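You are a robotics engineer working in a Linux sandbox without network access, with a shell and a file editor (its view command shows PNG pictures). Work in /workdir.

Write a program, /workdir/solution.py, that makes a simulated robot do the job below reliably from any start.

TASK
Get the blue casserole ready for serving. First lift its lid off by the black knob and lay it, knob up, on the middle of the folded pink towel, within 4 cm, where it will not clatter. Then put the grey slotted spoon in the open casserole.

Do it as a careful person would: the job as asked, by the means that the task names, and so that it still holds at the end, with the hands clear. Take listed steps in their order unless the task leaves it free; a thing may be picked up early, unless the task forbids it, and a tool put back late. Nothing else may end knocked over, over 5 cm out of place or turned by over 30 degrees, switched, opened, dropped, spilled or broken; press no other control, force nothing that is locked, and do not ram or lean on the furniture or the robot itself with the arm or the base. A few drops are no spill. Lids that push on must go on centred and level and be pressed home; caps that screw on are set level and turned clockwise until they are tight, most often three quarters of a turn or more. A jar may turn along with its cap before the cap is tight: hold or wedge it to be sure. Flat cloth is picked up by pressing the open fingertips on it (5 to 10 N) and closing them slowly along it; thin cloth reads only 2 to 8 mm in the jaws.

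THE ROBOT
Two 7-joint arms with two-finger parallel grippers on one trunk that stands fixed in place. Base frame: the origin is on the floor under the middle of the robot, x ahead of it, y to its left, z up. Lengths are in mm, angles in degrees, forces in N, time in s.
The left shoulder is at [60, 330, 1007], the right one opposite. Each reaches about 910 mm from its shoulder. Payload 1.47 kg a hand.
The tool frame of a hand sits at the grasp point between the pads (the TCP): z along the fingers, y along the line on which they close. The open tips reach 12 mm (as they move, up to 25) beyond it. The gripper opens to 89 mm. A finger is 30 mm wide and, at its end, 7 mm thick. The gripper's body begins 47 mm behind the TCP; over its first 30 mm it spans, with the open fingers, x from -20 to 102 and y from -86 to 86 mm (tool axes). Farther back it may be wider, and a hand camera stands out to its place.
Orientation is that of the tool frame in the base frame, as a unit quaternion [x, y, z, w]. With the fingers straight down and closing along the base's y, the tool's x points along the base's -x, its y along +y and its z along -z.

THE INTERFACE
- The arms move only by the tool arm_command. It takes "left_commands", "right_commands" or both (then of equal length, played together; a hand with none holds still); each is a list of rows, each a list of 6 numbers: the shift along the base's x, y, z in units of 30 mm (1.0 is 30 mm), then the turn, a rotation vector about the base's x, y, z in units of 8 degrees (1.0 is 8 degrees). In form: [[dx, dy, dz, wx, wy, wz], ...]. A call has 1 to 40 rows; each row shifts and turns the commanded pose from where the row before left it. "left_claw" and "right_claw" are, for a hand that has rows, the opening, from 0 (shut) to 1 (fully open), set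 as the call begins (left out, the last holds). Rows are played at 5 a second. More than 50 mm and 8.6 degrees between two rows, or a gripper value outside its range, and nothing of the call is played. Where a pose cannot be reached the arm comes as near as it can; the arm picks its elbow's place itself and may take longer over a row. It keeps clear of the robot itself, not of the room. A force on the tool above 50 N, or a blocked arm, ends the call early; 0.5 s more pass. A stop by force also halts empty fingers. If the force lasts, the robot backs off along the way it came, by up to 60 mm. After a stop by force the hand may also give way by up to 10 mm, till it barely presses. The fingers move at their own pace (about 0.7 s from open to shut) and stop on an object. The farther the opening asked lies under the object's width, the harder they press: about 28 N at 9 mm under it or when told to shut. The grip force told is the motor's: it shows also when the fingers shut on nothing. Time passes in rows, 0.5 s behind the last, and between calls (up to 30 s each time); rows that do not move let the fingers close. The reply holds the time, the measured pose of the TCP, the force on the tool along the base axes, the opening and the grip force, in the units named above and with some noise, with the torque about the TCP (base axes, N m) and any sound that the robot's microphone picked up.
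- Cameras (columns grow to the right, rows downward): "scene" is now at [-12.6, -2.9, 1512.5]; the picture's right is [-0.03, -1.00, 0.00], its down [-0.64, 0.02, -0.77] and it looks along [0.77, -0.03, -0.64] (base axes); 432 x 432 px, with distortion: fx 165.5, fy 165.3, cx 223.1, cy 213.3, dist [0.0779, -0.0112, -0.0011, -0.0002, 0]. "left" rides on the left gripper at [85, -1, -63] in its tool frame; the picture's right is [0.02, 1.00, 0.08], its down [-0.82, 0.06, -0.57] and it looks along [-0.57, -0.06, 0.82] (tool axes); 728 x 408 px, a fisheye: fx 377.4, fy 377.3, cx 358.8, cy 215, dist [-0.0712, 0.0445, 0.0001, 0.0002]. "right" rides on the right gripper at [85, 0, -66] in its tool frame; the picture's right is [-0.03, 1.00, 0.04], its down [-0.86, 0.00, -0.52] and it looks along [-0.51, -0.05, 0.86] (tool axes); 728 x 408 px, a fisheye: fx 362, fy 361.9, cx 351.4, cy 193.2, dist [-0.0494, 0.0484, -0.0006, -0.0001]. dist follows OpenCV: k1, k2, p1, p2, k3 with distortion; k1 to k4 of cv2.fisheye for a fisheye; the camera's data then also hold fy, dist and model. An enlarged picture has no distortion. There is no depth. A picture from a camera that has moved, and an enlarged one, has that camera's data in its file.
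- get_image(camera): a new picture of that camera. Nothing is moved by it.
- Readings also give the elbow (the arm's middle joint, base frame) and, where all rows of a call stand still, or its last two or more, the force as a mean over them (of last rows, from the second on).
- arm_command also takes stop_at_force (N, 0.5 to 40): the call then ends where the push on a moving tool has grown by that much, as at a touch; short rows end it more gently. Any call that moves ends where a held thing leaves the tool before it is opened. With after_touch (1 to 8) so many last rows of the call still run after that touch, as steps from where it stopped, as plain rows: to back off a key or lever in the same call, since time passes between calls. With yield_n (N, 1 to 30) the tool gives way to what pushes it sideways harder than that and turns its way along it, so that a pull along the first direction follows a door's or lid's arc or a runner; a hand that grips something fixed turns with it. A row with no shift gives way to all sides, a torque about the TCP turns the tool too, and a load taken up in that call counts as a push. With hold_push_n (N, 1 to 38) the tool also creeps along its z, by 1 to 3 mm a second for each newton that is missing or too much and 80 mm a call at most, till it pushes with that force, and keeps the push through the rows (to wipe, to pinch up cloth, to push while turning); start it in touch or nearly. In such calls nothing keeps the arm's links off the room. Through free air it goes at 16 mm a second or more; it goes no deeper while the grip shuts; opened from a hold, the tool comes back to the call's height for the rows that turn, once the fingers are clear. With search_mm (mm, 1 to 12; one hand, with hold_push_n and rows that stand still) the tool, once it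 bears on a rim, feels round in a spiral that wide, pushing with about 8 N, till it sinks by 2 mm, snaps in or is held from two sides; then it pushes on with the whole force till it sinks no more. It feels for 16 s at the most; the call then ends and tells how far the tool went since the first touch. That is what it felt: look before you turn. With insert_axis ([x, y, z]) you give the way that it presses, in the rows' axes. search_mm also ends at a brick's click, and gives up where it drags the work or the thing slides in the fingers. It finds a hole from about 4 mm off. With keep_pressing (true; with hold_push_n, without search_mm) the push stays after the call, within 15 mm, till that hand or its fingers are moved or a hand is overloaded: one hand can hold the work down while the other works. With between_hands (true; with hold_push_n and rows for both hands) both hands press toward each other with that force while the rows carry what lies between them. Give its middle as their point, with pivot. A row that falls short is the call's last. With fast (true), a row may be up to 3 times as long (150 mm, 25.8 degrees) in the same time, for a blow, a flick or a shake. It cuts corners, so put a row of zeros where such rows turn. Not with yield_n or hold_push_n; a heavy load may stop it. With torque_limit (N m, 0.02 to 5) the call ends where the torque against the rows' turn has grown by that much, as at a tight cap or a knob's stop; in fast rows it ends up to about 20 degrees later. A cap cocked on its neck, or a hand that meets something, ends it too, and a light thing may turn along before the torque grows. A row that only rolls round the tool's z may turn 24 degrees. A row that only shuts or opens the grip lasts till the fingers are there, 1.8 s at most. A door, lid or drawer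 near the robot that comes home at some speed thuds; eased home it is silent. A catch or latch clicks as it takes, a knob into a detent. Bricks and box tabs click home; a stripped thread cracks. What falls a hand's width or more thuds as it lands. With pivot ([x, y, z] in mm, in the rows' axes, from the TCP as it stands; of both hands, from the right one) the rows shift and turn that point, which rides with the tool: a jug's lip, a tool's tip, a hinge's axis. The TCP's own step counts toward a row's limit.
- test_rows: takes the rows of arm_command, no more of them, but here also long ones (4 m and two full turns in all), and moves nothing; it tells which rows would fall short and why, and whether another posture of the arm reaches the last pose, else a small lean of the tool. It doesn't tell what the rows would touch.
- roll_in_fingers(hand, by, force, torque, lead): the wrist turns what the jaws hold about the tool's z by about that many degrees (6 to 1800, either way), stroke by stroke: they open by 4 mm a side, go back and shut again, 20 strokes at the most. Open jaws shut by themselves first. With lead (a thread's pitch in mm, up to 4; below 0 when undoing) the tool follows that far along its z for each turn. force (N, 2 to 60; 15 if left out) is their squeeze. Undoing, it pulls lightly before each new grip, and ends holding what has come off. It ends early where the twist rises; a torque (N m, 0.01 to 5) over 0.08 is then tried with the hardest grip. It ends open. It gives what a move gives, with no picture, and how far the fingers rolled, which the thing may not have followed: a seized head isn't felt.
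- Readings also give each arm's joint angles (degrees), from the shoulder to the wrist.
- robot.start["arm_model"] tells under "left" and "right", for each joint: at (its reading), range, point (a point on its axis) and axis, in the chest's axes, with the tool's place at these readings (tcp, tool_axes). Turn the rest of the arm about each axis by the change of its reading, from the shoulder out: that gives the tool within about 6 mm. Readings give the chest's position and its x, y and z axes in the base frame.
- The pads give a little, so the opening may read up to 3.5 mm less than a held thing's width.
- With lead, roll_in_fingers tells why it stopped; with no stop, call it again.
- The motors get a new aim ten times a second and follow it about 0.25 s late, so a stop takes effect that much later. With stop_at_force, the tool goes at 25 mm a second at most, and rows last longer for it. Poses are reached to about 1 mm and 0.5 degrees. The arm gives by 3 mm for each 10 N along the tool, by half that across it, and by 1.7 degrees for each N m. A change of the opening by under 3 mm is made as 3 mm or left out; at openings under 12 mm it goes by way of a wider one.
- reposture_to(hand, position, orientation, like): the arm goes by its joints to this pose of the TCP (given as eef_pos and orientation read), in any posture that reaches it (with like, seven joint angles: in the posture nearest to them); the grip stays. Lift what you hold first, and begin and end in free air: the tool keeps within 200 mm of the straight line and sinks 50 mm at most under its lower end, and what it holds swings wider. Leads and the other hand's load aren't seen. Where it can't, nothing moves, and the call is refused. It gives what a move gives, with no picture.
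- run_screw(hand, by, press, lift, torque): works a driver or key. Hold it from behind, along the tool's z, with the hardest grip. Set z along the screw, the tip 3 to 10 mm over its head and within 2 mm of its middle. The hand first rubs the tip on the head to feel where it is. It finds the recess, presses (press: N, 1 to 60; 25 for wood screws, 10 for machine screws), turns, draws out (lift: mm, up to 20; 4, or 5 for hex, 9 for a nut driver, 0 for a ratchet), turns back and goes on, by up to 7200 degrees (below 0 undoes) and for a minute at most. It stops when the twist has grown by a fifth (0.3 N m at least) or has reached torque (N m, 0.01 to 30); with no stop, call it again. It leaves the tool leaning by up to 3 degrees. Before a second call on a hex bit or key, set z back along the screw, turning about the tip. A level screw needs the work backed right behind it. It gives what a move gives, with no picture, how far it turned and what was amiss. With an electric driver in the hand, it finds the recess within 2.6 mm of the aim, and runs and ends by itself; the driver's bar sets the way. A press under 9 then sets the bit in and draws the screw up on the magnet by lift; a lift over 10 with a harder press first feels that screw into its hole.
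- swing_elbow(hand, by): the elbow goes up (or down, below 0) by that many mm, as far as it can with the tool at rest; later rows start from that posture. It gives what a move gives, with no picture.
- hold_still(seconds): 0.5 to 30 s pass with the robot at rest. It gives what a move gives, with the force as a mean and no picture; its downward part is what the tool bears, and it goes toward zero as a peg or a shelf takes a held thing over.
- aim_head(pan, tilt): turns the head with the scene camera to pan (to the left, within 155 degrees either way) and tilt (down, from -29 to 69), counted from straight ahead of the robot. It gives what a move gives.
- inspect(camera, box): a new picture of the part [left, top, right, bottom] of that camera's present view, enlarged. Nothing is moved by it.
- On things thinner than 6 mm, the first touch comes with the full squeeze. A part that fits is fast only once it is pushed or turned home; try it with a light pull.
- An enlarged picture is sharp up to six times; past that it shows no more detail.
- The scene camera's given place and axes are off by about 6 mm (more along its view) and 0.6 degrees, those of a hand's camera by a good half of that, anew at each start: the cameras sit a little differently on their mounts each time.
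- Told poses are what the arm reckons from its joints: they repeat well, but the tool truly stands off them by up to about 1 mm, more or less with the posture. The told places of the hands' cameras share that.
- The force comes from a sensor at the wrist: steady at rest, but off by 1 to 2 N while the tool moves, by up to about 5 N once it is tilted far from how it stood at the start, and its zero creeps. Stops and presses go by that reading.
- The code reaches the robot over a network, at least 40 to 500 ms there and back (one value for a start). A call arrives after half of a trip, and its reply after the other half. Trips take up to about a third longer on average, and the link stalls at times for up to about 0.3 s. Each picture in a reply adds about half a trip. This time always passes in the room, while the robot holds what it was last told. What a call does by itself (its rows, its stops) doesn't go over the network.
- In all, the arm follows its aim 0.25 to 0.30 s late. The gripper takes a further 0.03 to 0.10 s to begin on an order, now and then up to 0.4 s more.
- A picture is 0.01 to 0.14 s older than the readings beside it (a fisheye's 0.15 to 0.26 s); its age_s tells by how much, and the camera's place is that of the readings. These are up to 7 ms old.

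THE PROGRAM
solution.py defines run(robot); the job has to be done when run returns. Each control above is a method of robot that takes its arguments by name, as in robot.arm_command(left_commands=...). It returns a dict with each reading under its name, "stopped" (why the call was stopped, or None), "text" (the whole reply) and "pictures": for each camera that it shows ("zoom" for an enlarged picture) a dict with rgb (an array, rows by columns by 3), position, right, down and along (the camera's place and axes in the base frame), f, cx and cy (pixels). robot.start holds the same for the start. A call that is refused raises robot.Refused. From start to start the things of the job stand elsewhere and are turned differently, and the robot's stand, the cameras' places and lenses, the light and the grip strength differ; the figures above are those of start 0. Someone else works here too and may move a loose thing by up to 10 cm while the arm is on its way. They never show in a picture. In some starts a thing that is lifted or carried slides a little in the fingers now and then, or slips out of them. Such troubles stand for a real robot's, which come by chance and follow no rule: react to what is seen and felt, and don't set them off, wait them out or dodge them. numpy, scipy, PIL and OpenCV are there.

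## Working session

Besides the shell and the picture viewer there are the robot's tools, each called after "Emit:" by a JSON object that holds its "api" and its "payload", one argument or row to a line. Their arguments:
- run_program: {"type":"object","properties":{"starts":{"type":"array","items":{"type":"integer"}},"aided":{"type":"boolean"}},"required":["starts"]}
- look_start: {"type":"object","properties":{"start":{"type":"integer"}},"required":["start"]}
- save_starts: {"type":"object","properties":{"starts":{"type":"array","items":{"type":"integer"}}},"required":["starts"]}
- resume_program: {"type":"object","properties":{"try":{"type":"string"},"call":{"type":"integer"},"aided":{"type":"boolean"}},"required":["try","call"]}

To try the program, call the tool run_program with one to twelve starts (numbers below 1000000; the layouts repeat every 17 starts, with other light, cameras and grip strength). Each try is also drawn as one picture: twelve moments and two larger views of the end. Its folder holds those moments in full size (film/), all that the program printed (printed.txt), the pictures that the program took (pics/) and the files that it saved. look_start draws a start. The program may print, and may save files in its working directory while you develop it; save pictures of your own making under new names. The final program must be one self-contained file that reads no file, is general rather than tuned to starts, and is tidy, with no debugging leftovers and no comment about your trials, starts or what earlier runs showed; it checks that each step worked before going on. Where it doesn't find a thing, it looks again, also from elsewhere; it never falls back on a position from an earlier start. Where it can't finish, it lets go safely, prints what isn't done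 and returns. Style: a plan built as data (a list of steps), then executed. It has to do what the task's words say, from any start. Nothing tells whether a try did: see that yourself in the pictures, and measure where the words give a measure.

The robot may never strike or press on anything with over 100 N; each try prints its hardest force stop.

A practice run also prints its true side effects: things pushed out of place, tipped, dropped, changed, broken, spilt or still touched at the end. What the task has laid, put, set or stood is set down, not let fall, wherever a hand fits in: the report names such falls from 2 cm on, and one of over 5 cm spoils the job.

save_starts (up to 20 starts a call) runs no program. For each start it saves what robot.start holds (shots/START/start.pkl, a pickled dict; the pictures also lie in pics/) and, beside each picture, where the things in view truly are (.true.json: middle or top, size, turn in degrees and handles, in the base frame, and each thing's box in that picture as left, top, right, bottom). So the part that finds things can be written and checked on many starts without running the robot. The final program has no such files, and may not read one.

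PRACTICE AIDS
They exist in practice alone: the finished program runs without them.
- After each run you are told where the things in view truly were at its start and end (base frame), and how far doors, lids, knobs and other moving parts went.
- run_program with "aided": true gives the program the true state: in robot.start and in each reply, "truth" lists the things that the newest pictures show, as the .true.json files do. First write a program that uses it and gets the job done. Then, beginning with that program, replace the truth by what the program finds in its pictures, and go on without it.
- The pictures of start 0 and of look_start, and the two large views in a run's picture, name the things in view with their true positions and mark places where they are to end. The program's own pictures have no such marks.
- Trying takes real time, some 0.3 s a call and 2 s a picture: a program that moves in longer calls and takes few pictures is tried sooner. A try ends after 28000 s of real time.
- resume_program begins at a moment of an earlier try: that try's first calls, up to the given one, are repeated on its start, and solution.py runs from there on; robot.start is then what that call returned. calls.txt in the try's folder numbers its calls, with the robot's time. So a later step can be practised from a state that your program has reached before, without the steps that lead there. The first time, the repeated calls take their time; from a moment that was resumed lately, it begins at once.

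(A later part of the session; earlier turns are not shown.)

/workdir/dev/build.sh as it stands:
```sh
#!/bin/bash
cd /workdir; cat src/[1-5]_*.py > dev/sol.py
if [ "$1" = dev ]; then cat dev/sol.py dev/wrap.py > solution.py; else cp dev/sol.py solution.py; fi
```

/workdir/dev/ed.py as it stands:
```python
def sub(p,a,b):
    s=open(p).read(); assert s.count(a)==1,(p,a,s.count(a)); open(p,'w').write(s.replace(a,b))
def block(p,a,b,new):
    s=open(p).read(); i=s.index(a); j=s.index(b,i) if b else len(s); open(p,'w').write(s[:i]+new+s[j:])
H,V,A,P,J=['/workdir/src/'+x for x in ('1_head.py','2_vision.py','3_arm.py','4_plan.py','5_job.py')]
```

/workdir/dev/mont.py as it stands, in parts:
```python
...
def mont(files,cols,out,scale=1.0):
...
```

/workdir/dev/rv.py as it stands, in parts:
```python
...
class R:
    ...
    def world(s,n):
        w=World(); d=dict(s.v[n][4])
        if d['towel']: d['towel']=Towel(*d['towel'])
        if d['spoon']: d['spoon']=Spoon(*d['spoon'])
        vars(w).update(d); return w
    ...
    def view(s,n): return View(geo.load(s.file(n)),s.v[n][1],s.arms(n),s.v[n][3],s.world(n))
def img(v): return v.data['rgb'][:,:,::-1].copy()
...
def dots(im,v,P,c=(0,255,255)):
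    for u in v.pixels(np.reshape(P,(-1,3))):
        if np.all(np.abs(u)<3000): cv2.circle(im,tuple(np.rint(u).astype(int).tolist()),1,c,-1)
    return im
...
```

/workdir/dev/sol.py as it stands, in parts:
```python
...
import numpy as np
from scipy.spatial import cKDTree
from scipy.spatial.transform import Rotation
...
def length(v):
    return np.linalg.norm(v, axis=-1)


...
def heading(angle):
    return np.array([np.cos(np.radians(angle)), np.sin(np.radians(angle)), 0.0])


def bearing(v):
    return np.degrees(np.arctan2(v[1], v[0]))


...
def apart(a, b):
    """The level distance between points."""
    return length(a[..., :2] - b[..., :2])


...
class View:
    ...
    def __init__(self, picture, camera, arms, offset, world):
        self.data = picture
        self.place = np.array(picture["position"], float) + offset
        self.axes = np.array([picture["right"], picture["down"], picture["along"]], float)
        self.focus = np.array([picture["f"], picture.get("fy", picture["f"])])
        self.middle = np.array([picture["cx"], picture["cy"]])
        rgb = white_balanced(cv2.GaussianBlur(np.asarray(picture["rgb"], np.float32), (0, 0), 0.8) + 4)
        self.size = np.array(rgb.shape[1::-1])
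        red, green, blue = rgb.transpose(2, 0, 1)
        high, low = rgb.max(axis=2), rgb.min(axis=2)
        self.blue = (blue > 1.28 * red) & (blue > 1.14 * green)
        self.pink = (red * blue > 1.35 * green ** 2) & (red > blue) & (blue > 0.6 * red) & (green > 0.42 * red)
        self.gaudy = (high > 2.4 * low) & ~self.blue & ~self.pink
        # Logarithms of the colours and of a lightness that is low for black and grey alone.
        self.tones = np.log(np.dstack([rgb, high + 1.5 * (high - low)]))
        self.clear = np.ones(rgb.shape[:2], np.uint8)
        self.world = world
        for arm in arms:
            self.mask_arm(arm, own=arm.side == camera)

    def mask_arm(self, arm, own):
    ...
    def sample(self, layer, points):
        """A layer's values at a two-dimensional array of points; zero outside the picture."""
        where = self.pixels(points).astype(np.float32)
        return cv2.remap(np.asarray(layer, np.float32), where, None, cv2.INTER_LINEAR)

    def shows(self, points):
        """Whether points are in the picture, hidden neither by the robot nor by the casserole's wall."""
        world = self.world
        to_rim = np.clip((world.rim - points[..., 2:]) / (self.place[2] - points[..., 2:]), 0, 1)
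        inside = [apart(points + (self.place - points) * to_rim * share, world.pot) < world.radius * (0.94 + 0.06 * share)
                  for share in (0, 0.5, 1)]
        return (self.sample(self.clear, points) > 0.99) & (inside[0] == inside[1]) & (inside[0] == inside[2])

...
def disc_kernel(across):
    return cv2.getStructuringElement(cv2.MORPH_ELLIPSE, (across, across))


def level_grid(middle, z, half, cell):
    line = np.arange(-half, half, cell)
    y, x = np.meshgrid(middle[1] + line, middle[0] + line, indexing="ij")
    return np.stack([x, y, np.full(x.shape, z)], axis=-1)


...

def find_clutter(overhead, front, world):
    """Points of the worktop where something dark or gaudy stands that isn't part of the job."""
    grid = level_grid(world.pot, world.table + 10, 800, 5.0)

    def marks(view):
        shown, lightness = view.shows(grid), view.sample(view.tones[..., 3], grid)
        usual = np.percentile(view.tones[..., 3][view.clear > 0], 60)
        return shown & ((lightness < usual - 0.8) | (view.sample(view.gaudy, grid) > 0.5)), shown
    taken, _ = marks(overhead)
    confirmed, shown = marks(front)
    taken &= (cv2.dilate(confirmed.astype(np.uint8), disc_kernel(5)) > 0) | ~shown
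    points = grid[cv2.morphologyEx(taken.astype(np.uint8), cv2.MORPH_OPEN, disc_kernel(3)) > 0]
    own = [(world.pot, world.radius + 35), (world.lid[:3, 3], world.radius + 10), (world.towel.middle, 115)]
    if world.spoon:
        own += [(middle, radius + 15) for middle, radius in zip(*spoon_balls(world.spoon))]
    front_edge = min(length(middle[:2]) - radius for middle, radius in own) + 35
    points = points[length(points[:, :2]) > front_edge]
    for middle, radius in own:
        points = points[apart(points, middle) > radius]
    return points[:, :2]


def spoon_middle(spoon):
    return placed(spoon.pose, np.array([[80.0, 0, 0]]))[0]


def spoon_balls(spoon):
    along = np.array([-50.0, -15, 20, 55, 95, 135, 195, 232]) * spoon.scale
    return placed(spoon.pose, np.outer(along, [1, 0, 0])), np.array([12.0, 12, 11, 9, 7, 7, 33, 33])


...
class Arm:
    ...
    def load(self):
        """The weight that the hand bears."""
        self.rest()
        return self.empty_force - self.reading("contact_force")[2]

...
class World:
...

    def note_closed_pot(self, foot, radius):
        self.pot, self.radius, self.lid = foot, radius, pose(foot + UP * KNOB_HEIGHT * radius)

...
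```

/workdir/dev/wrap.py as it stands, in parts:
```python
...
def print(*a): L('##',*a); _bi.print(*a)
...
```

View /workdir/runs/008_start8/film.png

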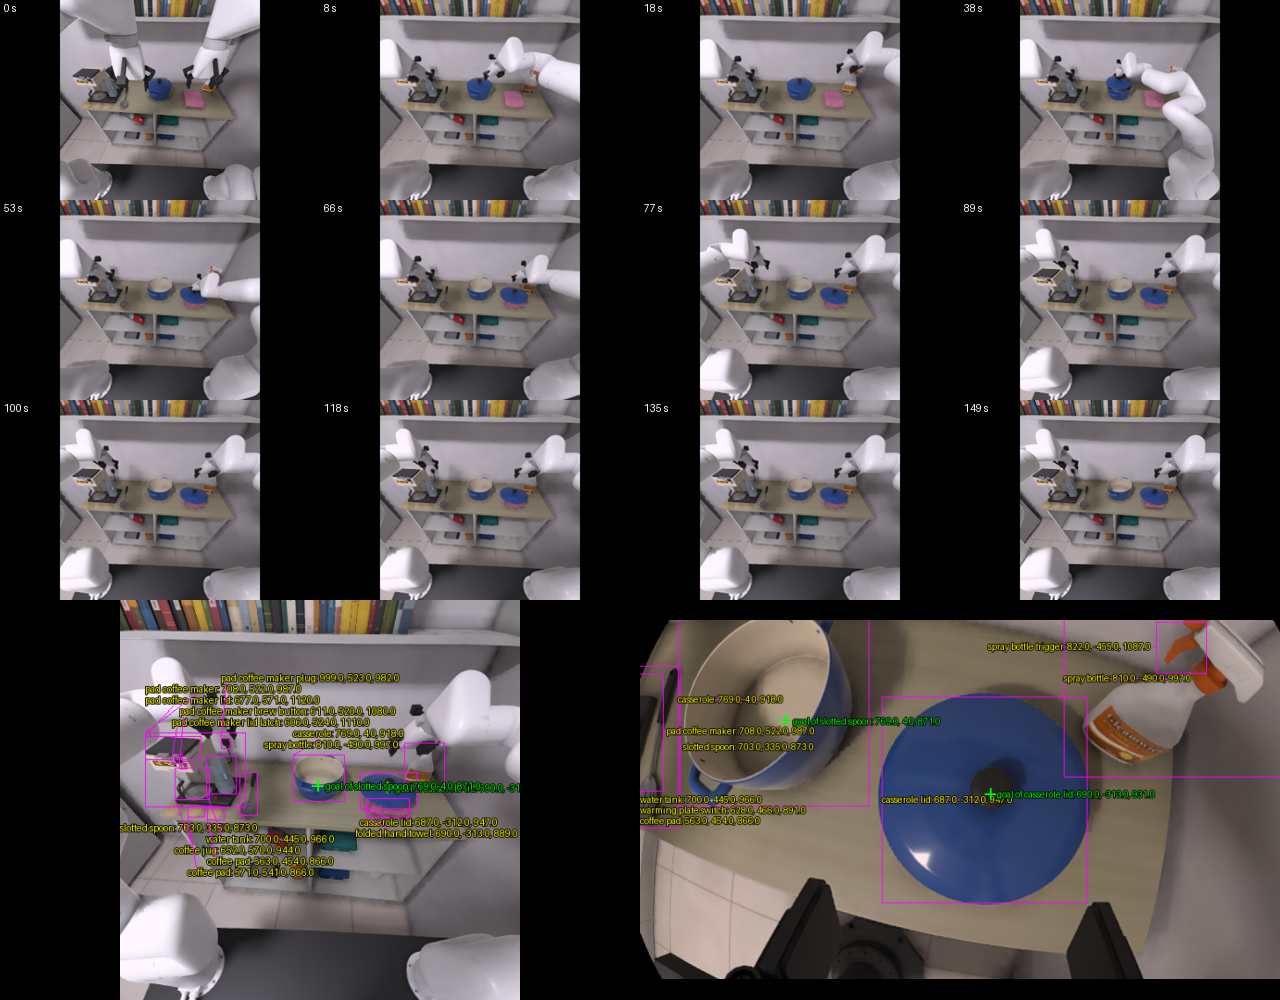

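```bash
cd /workdir/dev && cat > t9.py <<'E'
from rv import *
ims=[]
for run in sys.argv[1:]:
    r=R(run); n=[n for n in r.v if r.v[n][4]['spoon']][0]; ks=list(r.v); i=ks.index(n)
    print(run,[(k,r.v[k][1]) for k in ks[i-5:i+2]])
    ims+= [img(r.view(ks[i-1])), cv2.resize(img(r.view(ks[i])),(728,728))[160:568]]
mont(ims,2,'m1.png',1.0)
E
python t9.py 008_start8 008_start5 008_start0; cat mont.py; python - <<'E'
import json,glob
t=json.load(open('/workdir/shots/8/pics/000_scene.true.json'))
print([x['name'] for x in t['things']], t.keys())
E
```

```text
008_start8 [(41, 'left'), (42, 'right'), (43, 'scene'), (46, 'left'), (48, 'left'), (49, 'scene'), (52, 'left')]
008_start5 [(41, 'left'), (42, 'right'), (43, 'scene'), (46, 'left'), (48, 'left'), (49, 'scene'), (51, 'left')]
008_start0 [(39, 'left'), (40, 'right'), (41, 'scene'), (44, 'left'), (46, 'left'), (47, 'scene'), (49, 'left')]
import sys,cv2,numpy as np
def mont(files,cols,out,scale=1.0):
    ims=[cv2.imread(f) if isinstance(f,str) else f for f in files]
    ims=[cv2.resize(i,None,fx=scale,fy=scale,interpolation=cv2.INTER_AREA if scale<1 else cv2.INTER_CUBIC) for i in ims]
    h=max(i.shape[0] for i in ims);w=max(i.shape[1] for i in ims)
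    rows=(len(ims)+cols-1)//cols
    M=np.zeros((rows*h,cols*w,3),np.uint8)
    for k,i in enumerate(ims):
        M[k//cols*h:k//cols*h+i.shape[0],k%cols*w:k%cols*w+i.shape[1]]=i
    cv2.imwrite(out,M)
if __name__=='__main__':
    mont(sys.argv[4:],int(sys.argv[2]),sys.argv[1],float(sys.argv[3]))
['casserole lid', 'folded hand towel', 'slotted spoon', 'casserole'] dict_keys(['time_s', 'things'])
```

View /workdir/dev/m1.png

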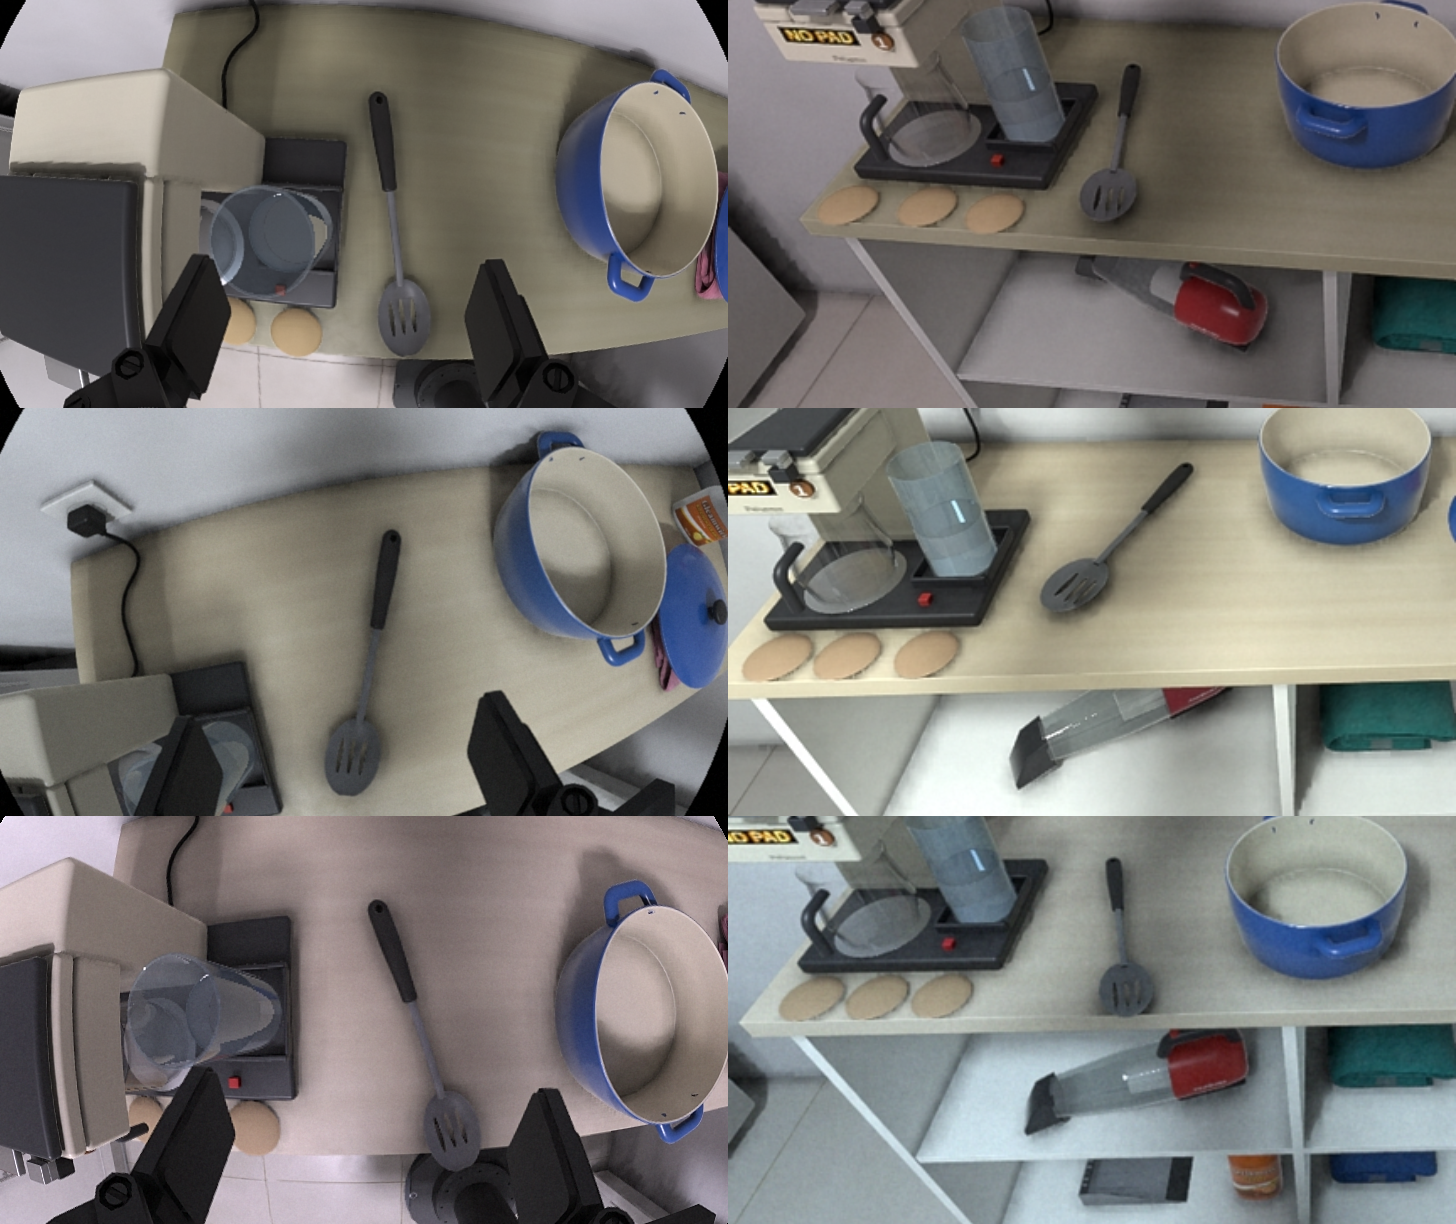

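```bash
cd /workdir/dev && cp -r ../src ../src_bak1 && python - <<'E'
from ed import *
sub(V,'''        self.clear = np.ones(rgb.shape[:2], np.uint8)
        self.world = world
''','''        self.clear = np.ones(rgb.shape[:2], np.uint8)
        if picture.get("model") == "fisheye":
            self.clear[length(np.indices(self.size).T - self.size / 2) > 0.49 * self.size[0]] = 0
        self.world = world
''')
block(V,'def find_clutter','def spoon_middle','''def find_clutter(overhead, front, world):
    """Points of the worktop where something dark or gaudy stands that isn't part of the job."""
    grid = level_grid(world.pot, world.table + 10, 800, 5.0)
    own = [(world.pot, world.radius + 45), (world.knob, world.radius + 10), (world.towel.middle, 115)]
    if world.spoon:
        own += [(middle, radius + 20) for middle, radius in zip(*spoon_balls(world.spoon))]
    foreign = length(grid[..., :2]) > min(length(middle[:2]) - radius for middle, radius in own) + 45
    for middle, radius in own:
        foreign &= apart(grid, middle) > radius

    def marks(view, darker):
        usual = np.percentile(view.tones[..., 3][view.clear > 0], 60)
        return (view.shows(grid) & (view.sample(view.gaudy | (view.tones[..., 3] < usual - darker), grid) > 0.5))
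    confirmed = binary_dilation(marks(front, 0.6), disc_kernel(5)) | ~front.shows(grid)
    blobs, count = label(binary_opening(marks(overhead, 0.7) & confirmed & foreign, disc_kernel(3)))
    cores = binary_opening(marks(overhead, 1.0), disc_kernel(3))
    kept = np.isin(blobs, [i for i in range(1, count + 1) if (cores & (blobs == i)).sum() > 20])
    return grid[binary_closing(kept, disc_kernel(31))][:, :2]


''')
sub(H,'from scipy.spatial import cKDTree','from scipy.ndimage import binary_closing, binary_dilation, binary_opening, label\nfrom scipy.spatial import cKDTree')
E
./build.sh; cat > t8.py <<'E'
from rv import *
import time
ims=[]
for run in sys.argv[2:]:
    r=R(run); ks=list(r.v)
    if sys.argv[1]=='s':
        n=[n for n in r.v if r.v[n][4]['spoon']][0]; i=ks.index(n)
        w=r.world(ks[i]); v=r.view(ks[i-1]); f=r.view(ks[i])
    else:
        i=[j for j,k in enumerate(ks) if r.v[k][1]=='scene'][1]; w=r.world(ks[i+1]); v=r.view(ks[i-1]); f=r.view(ks[i])
    im=img(v); t=time.time(); P=find_clutter(v,f,w); print(run,len(P),time.time()-t)
    dots(im,v,np.c_[P,np.full(len(P),w.table+10)],(0,0,255)); ims.append(im)
mont(ims,3,'m1.png',0.7)
E
python t8.py s 008_start{0,1,2,3,5,6,8} 007_start{0,6}; cp m1.png m2.png; python t8.py t 008_start{0,1,2,3,5,6,8,14}
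```

```text
008_start0 380 0.15638113021850586
008_start1 914 0.14580559730529785
008_start2 593 0.140028715133667
008_start3 539 0.1463005542755127
008_start5 1115 0.1415235996246338
008_start6 372 0.14565730094909668
008_start8 265 0.14083623886108398
007_start0 462 0.14614653587341309
007_start6 1161 0.15103793144226074
008_start0 390 0.1343395709991455
008_start1 350 0.12712430953979492
008_start2 213 0.12739062309265137
008_start3 188 0.15663957595825195
008_start5 907 0.1291337013244629
008_start6 1261 0.12663865089416504
008_start8 272 0.12411117553710938
008_start14 443 0.13106203079223633
```

View /workdir/dev/m2.png

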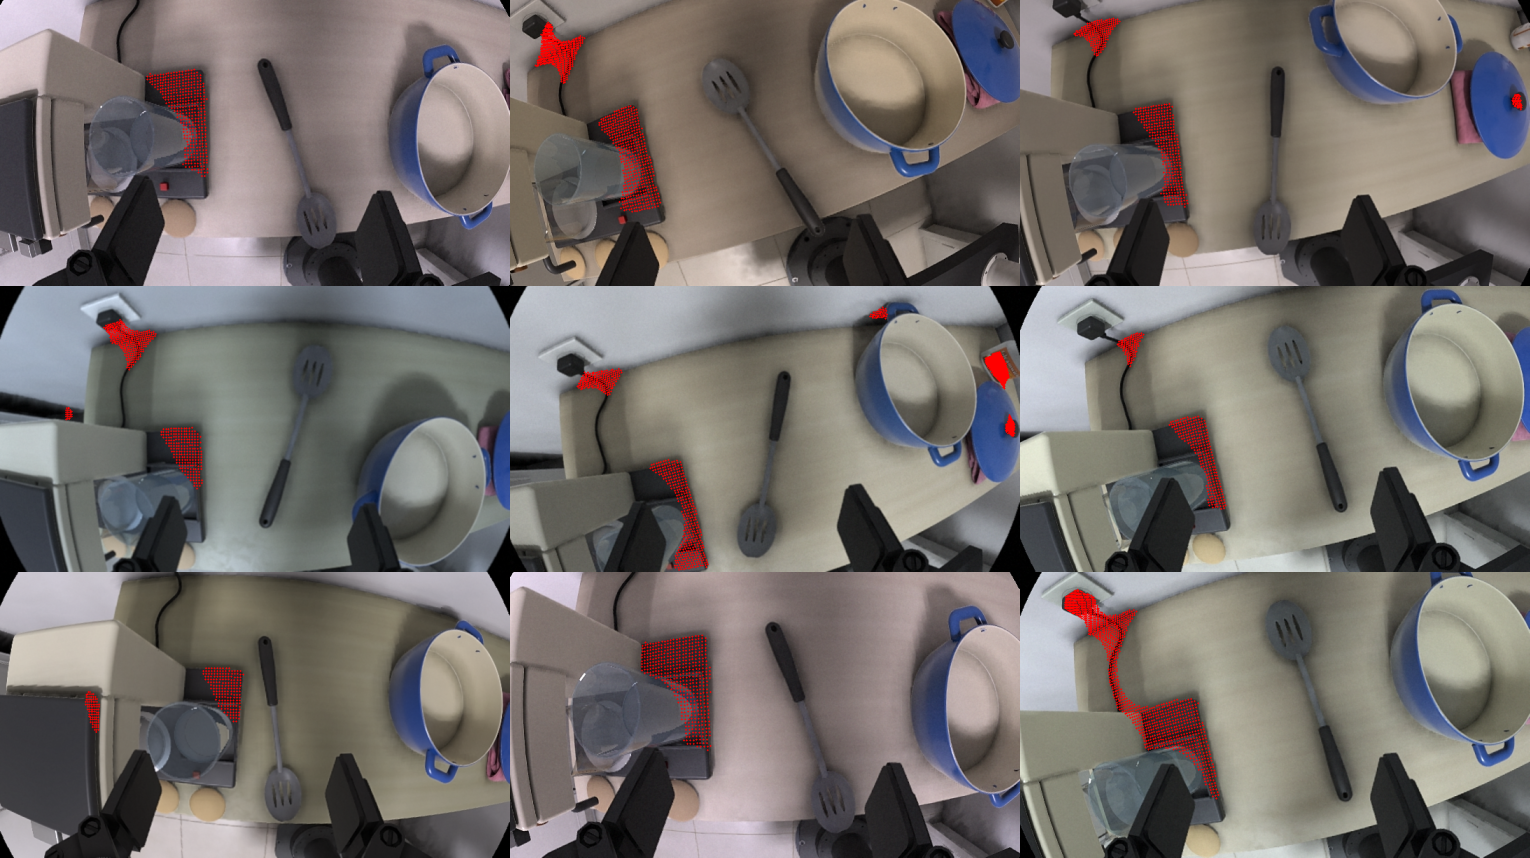

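View /workdir/dev/m1.png

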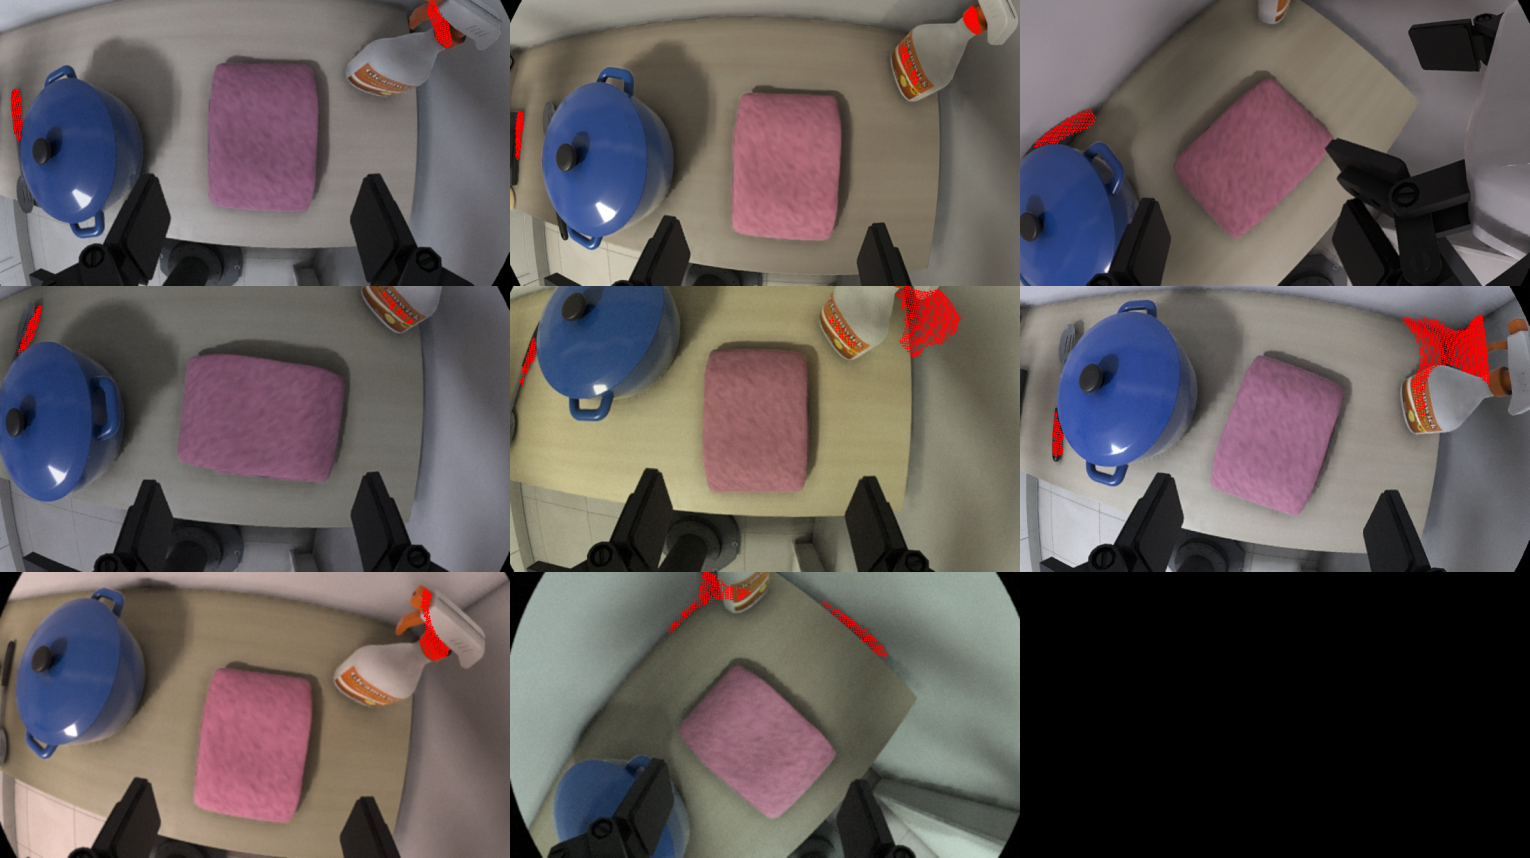

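```bash
cd /workdir/dev && cat > t10.py <<'E'
from rv import *
ims=[]
for run,mode in (('008_start8','s'),('008_start3','s'),('008_start8','t'),('008_start0','t')):
    r=R(run); ks=list(r.v)
    if mode=='s':
        n=[n for n in r.v if r.v[n][4]['spoon']][0]; i=ks.index(n)
    else: i=[j for j,k in enumerate(ks) if r.v[k][1]=='scene'][1]
    for v in (r.view(ks[i-1]),r.view(ks[i])):
        im=img(v); u=np.percentile(v.tones[...,3][v.clear>0],60); d=u-v.tones[...,3]
        for m,c in((d>.4,(0,255,0)),(d>.7,(0,255,255)),(d>1,(0,0,255)),(v.gaudy,(255,0,255)),(v.clear,(255,0,0))):
            cv2.drawContours(im,cv2.findContours(m.astype(np.uint8),cv2.RETR_LIST,cv2.CHAIN_APPROX_NONE)[0],-1,c,1)
        ims.append(cv2.resize(im,None,fx=408/im.shape[0],fy=408/im.shape[0]) if 0 else im[max(0,(im.shape[0]-408)//2):][:408,:728])
mont(ims,2,'m1.png',0.9)
E
python t10.py
```

```text
(no output)
```

View /workdir/dev/m1.png

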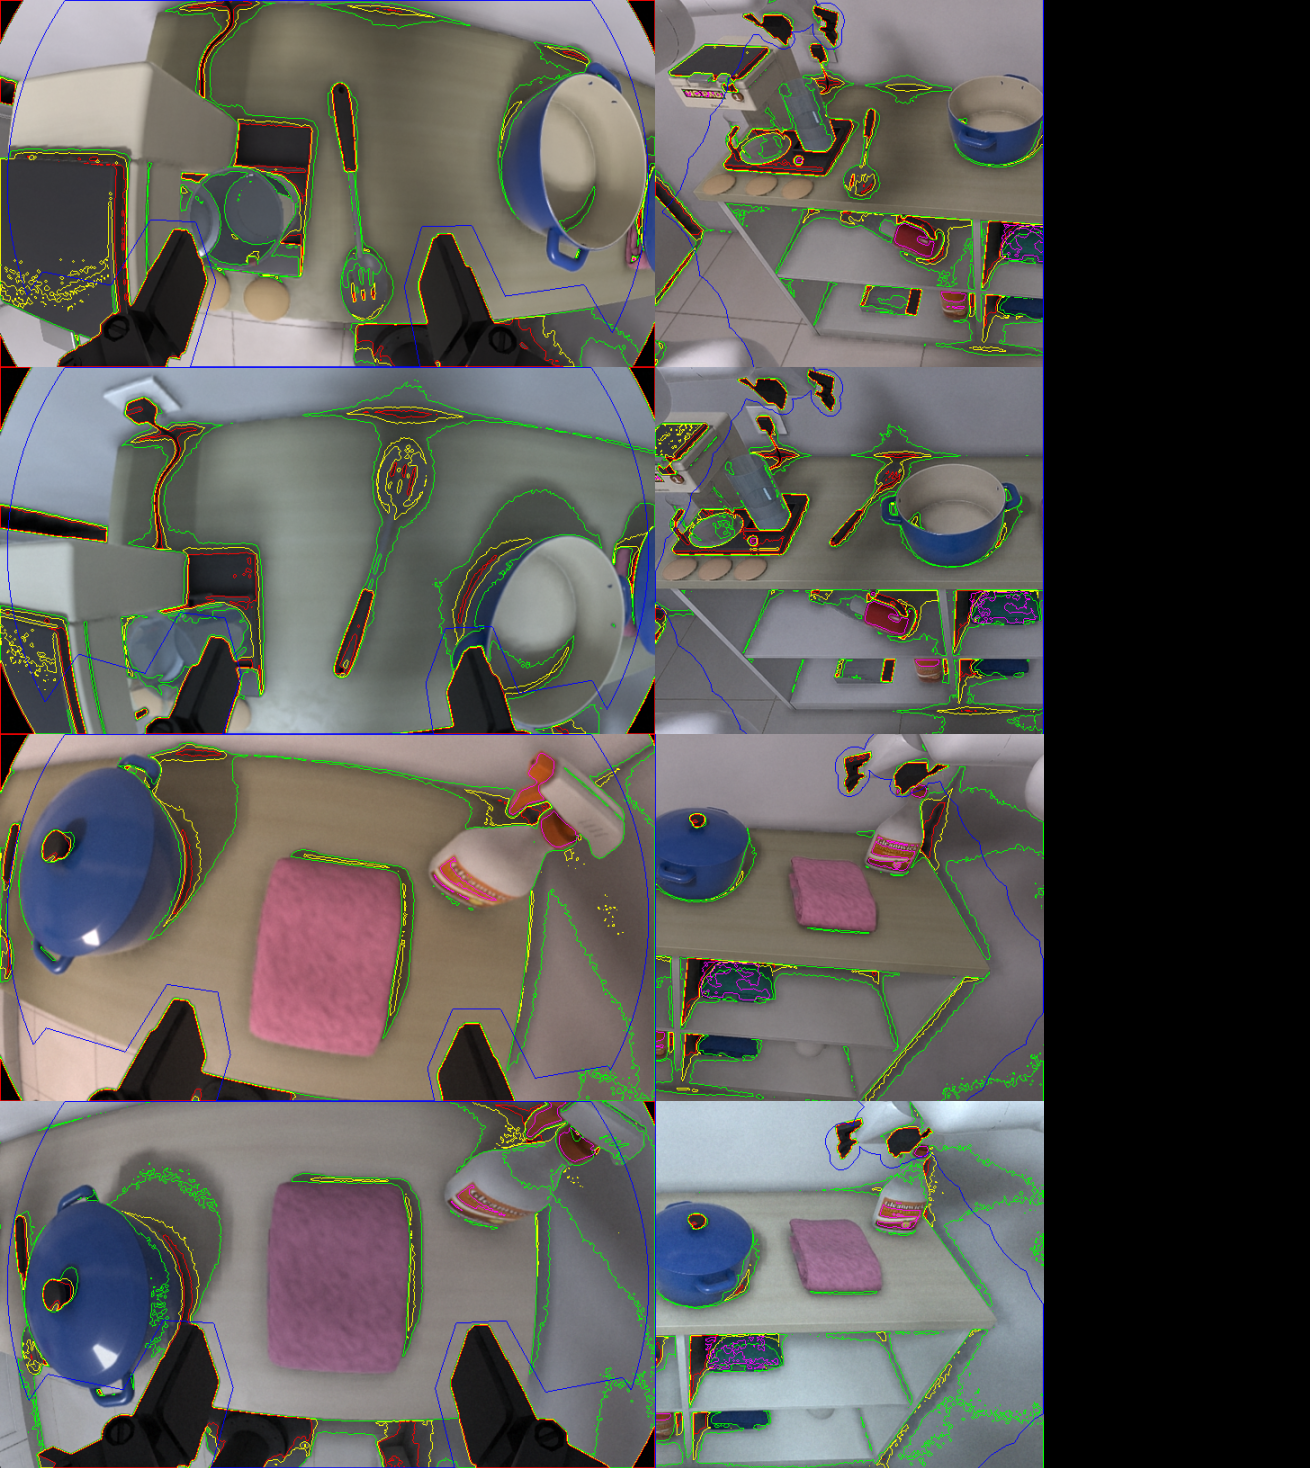

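```bash
cd /workdir/dev && python - <<'E'
from ed import *
block(V,'def find_clutter','def spoon_middle','''def find_clutter(overhead, front, world):
    """Points of the worktop where something dark or gaudy stands that isn't part of the job."""
    grid = level_grid(world.pot, world.table + 15, 800, 5.0)
    own = [(world.pot, world.radius + 45), (world.knob, world.radius + 10), (world.towel.middle, 115)]
    foreign = world.depth(grid) > min(world.depth(middle) - radius for middle, radius in own) - 20
    if world.spoon:
        own += [(middle, radius + 20) for middle, radius in zip(*spoon_balls(world.spoon))]
    for middle, radius in own:
        foreign &= apart(grid, middle) > radius

    def marks(view, darker):
        dark = view.tones[..., 3] < np.percentile(view.tones[..., 3][view.clear > 0], 60) - darker
        return binary_closing(view.shows(grid) & (view.sample(view.gaudy | dark, grid) > 0.5), disc_kernel(5))
    confirmed = binary_dilation(marks(overhead, 0.4), disc_kernel(3)) | ~overhead.shows(grid)
    blobs, count = label(binary_opening(marks(front, 0.75) & confirmed & foreign, disc_kernel(3)))
    cores = marks(front, 1.0) & marks(overhead, 0.8)
    kept = np.isin(blobs, [i for i in range(1, count + 1) if (cores & (blobs == i)).sum() > 12])
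    return grid[binary_closing(kept, disc_kernel(25))][:, :2]


''')
sub(V,'(high > 2.4 * low)','(high > 2.1 * low)')
sub(P,'''    def note_closed_pot(''','''    def depth(self, points):
        """How far back points lie; the robot faces the worktop across the casserole."""
        return points @ heading(bearing(self.pot))

    def note_closed_pot(''')
E
./build.sh; python t8.py s 008_start{0,1,2,3,5,6,8} 007_start{0,6} >/dev/null; cp m1.png m2.png; python t8.py t 008_start{0,1,2,3,5,6,8,14} >/dev/null; python mont.py m1.png 1 0.85 m2.png m1.png
```

```text
(no output)
```

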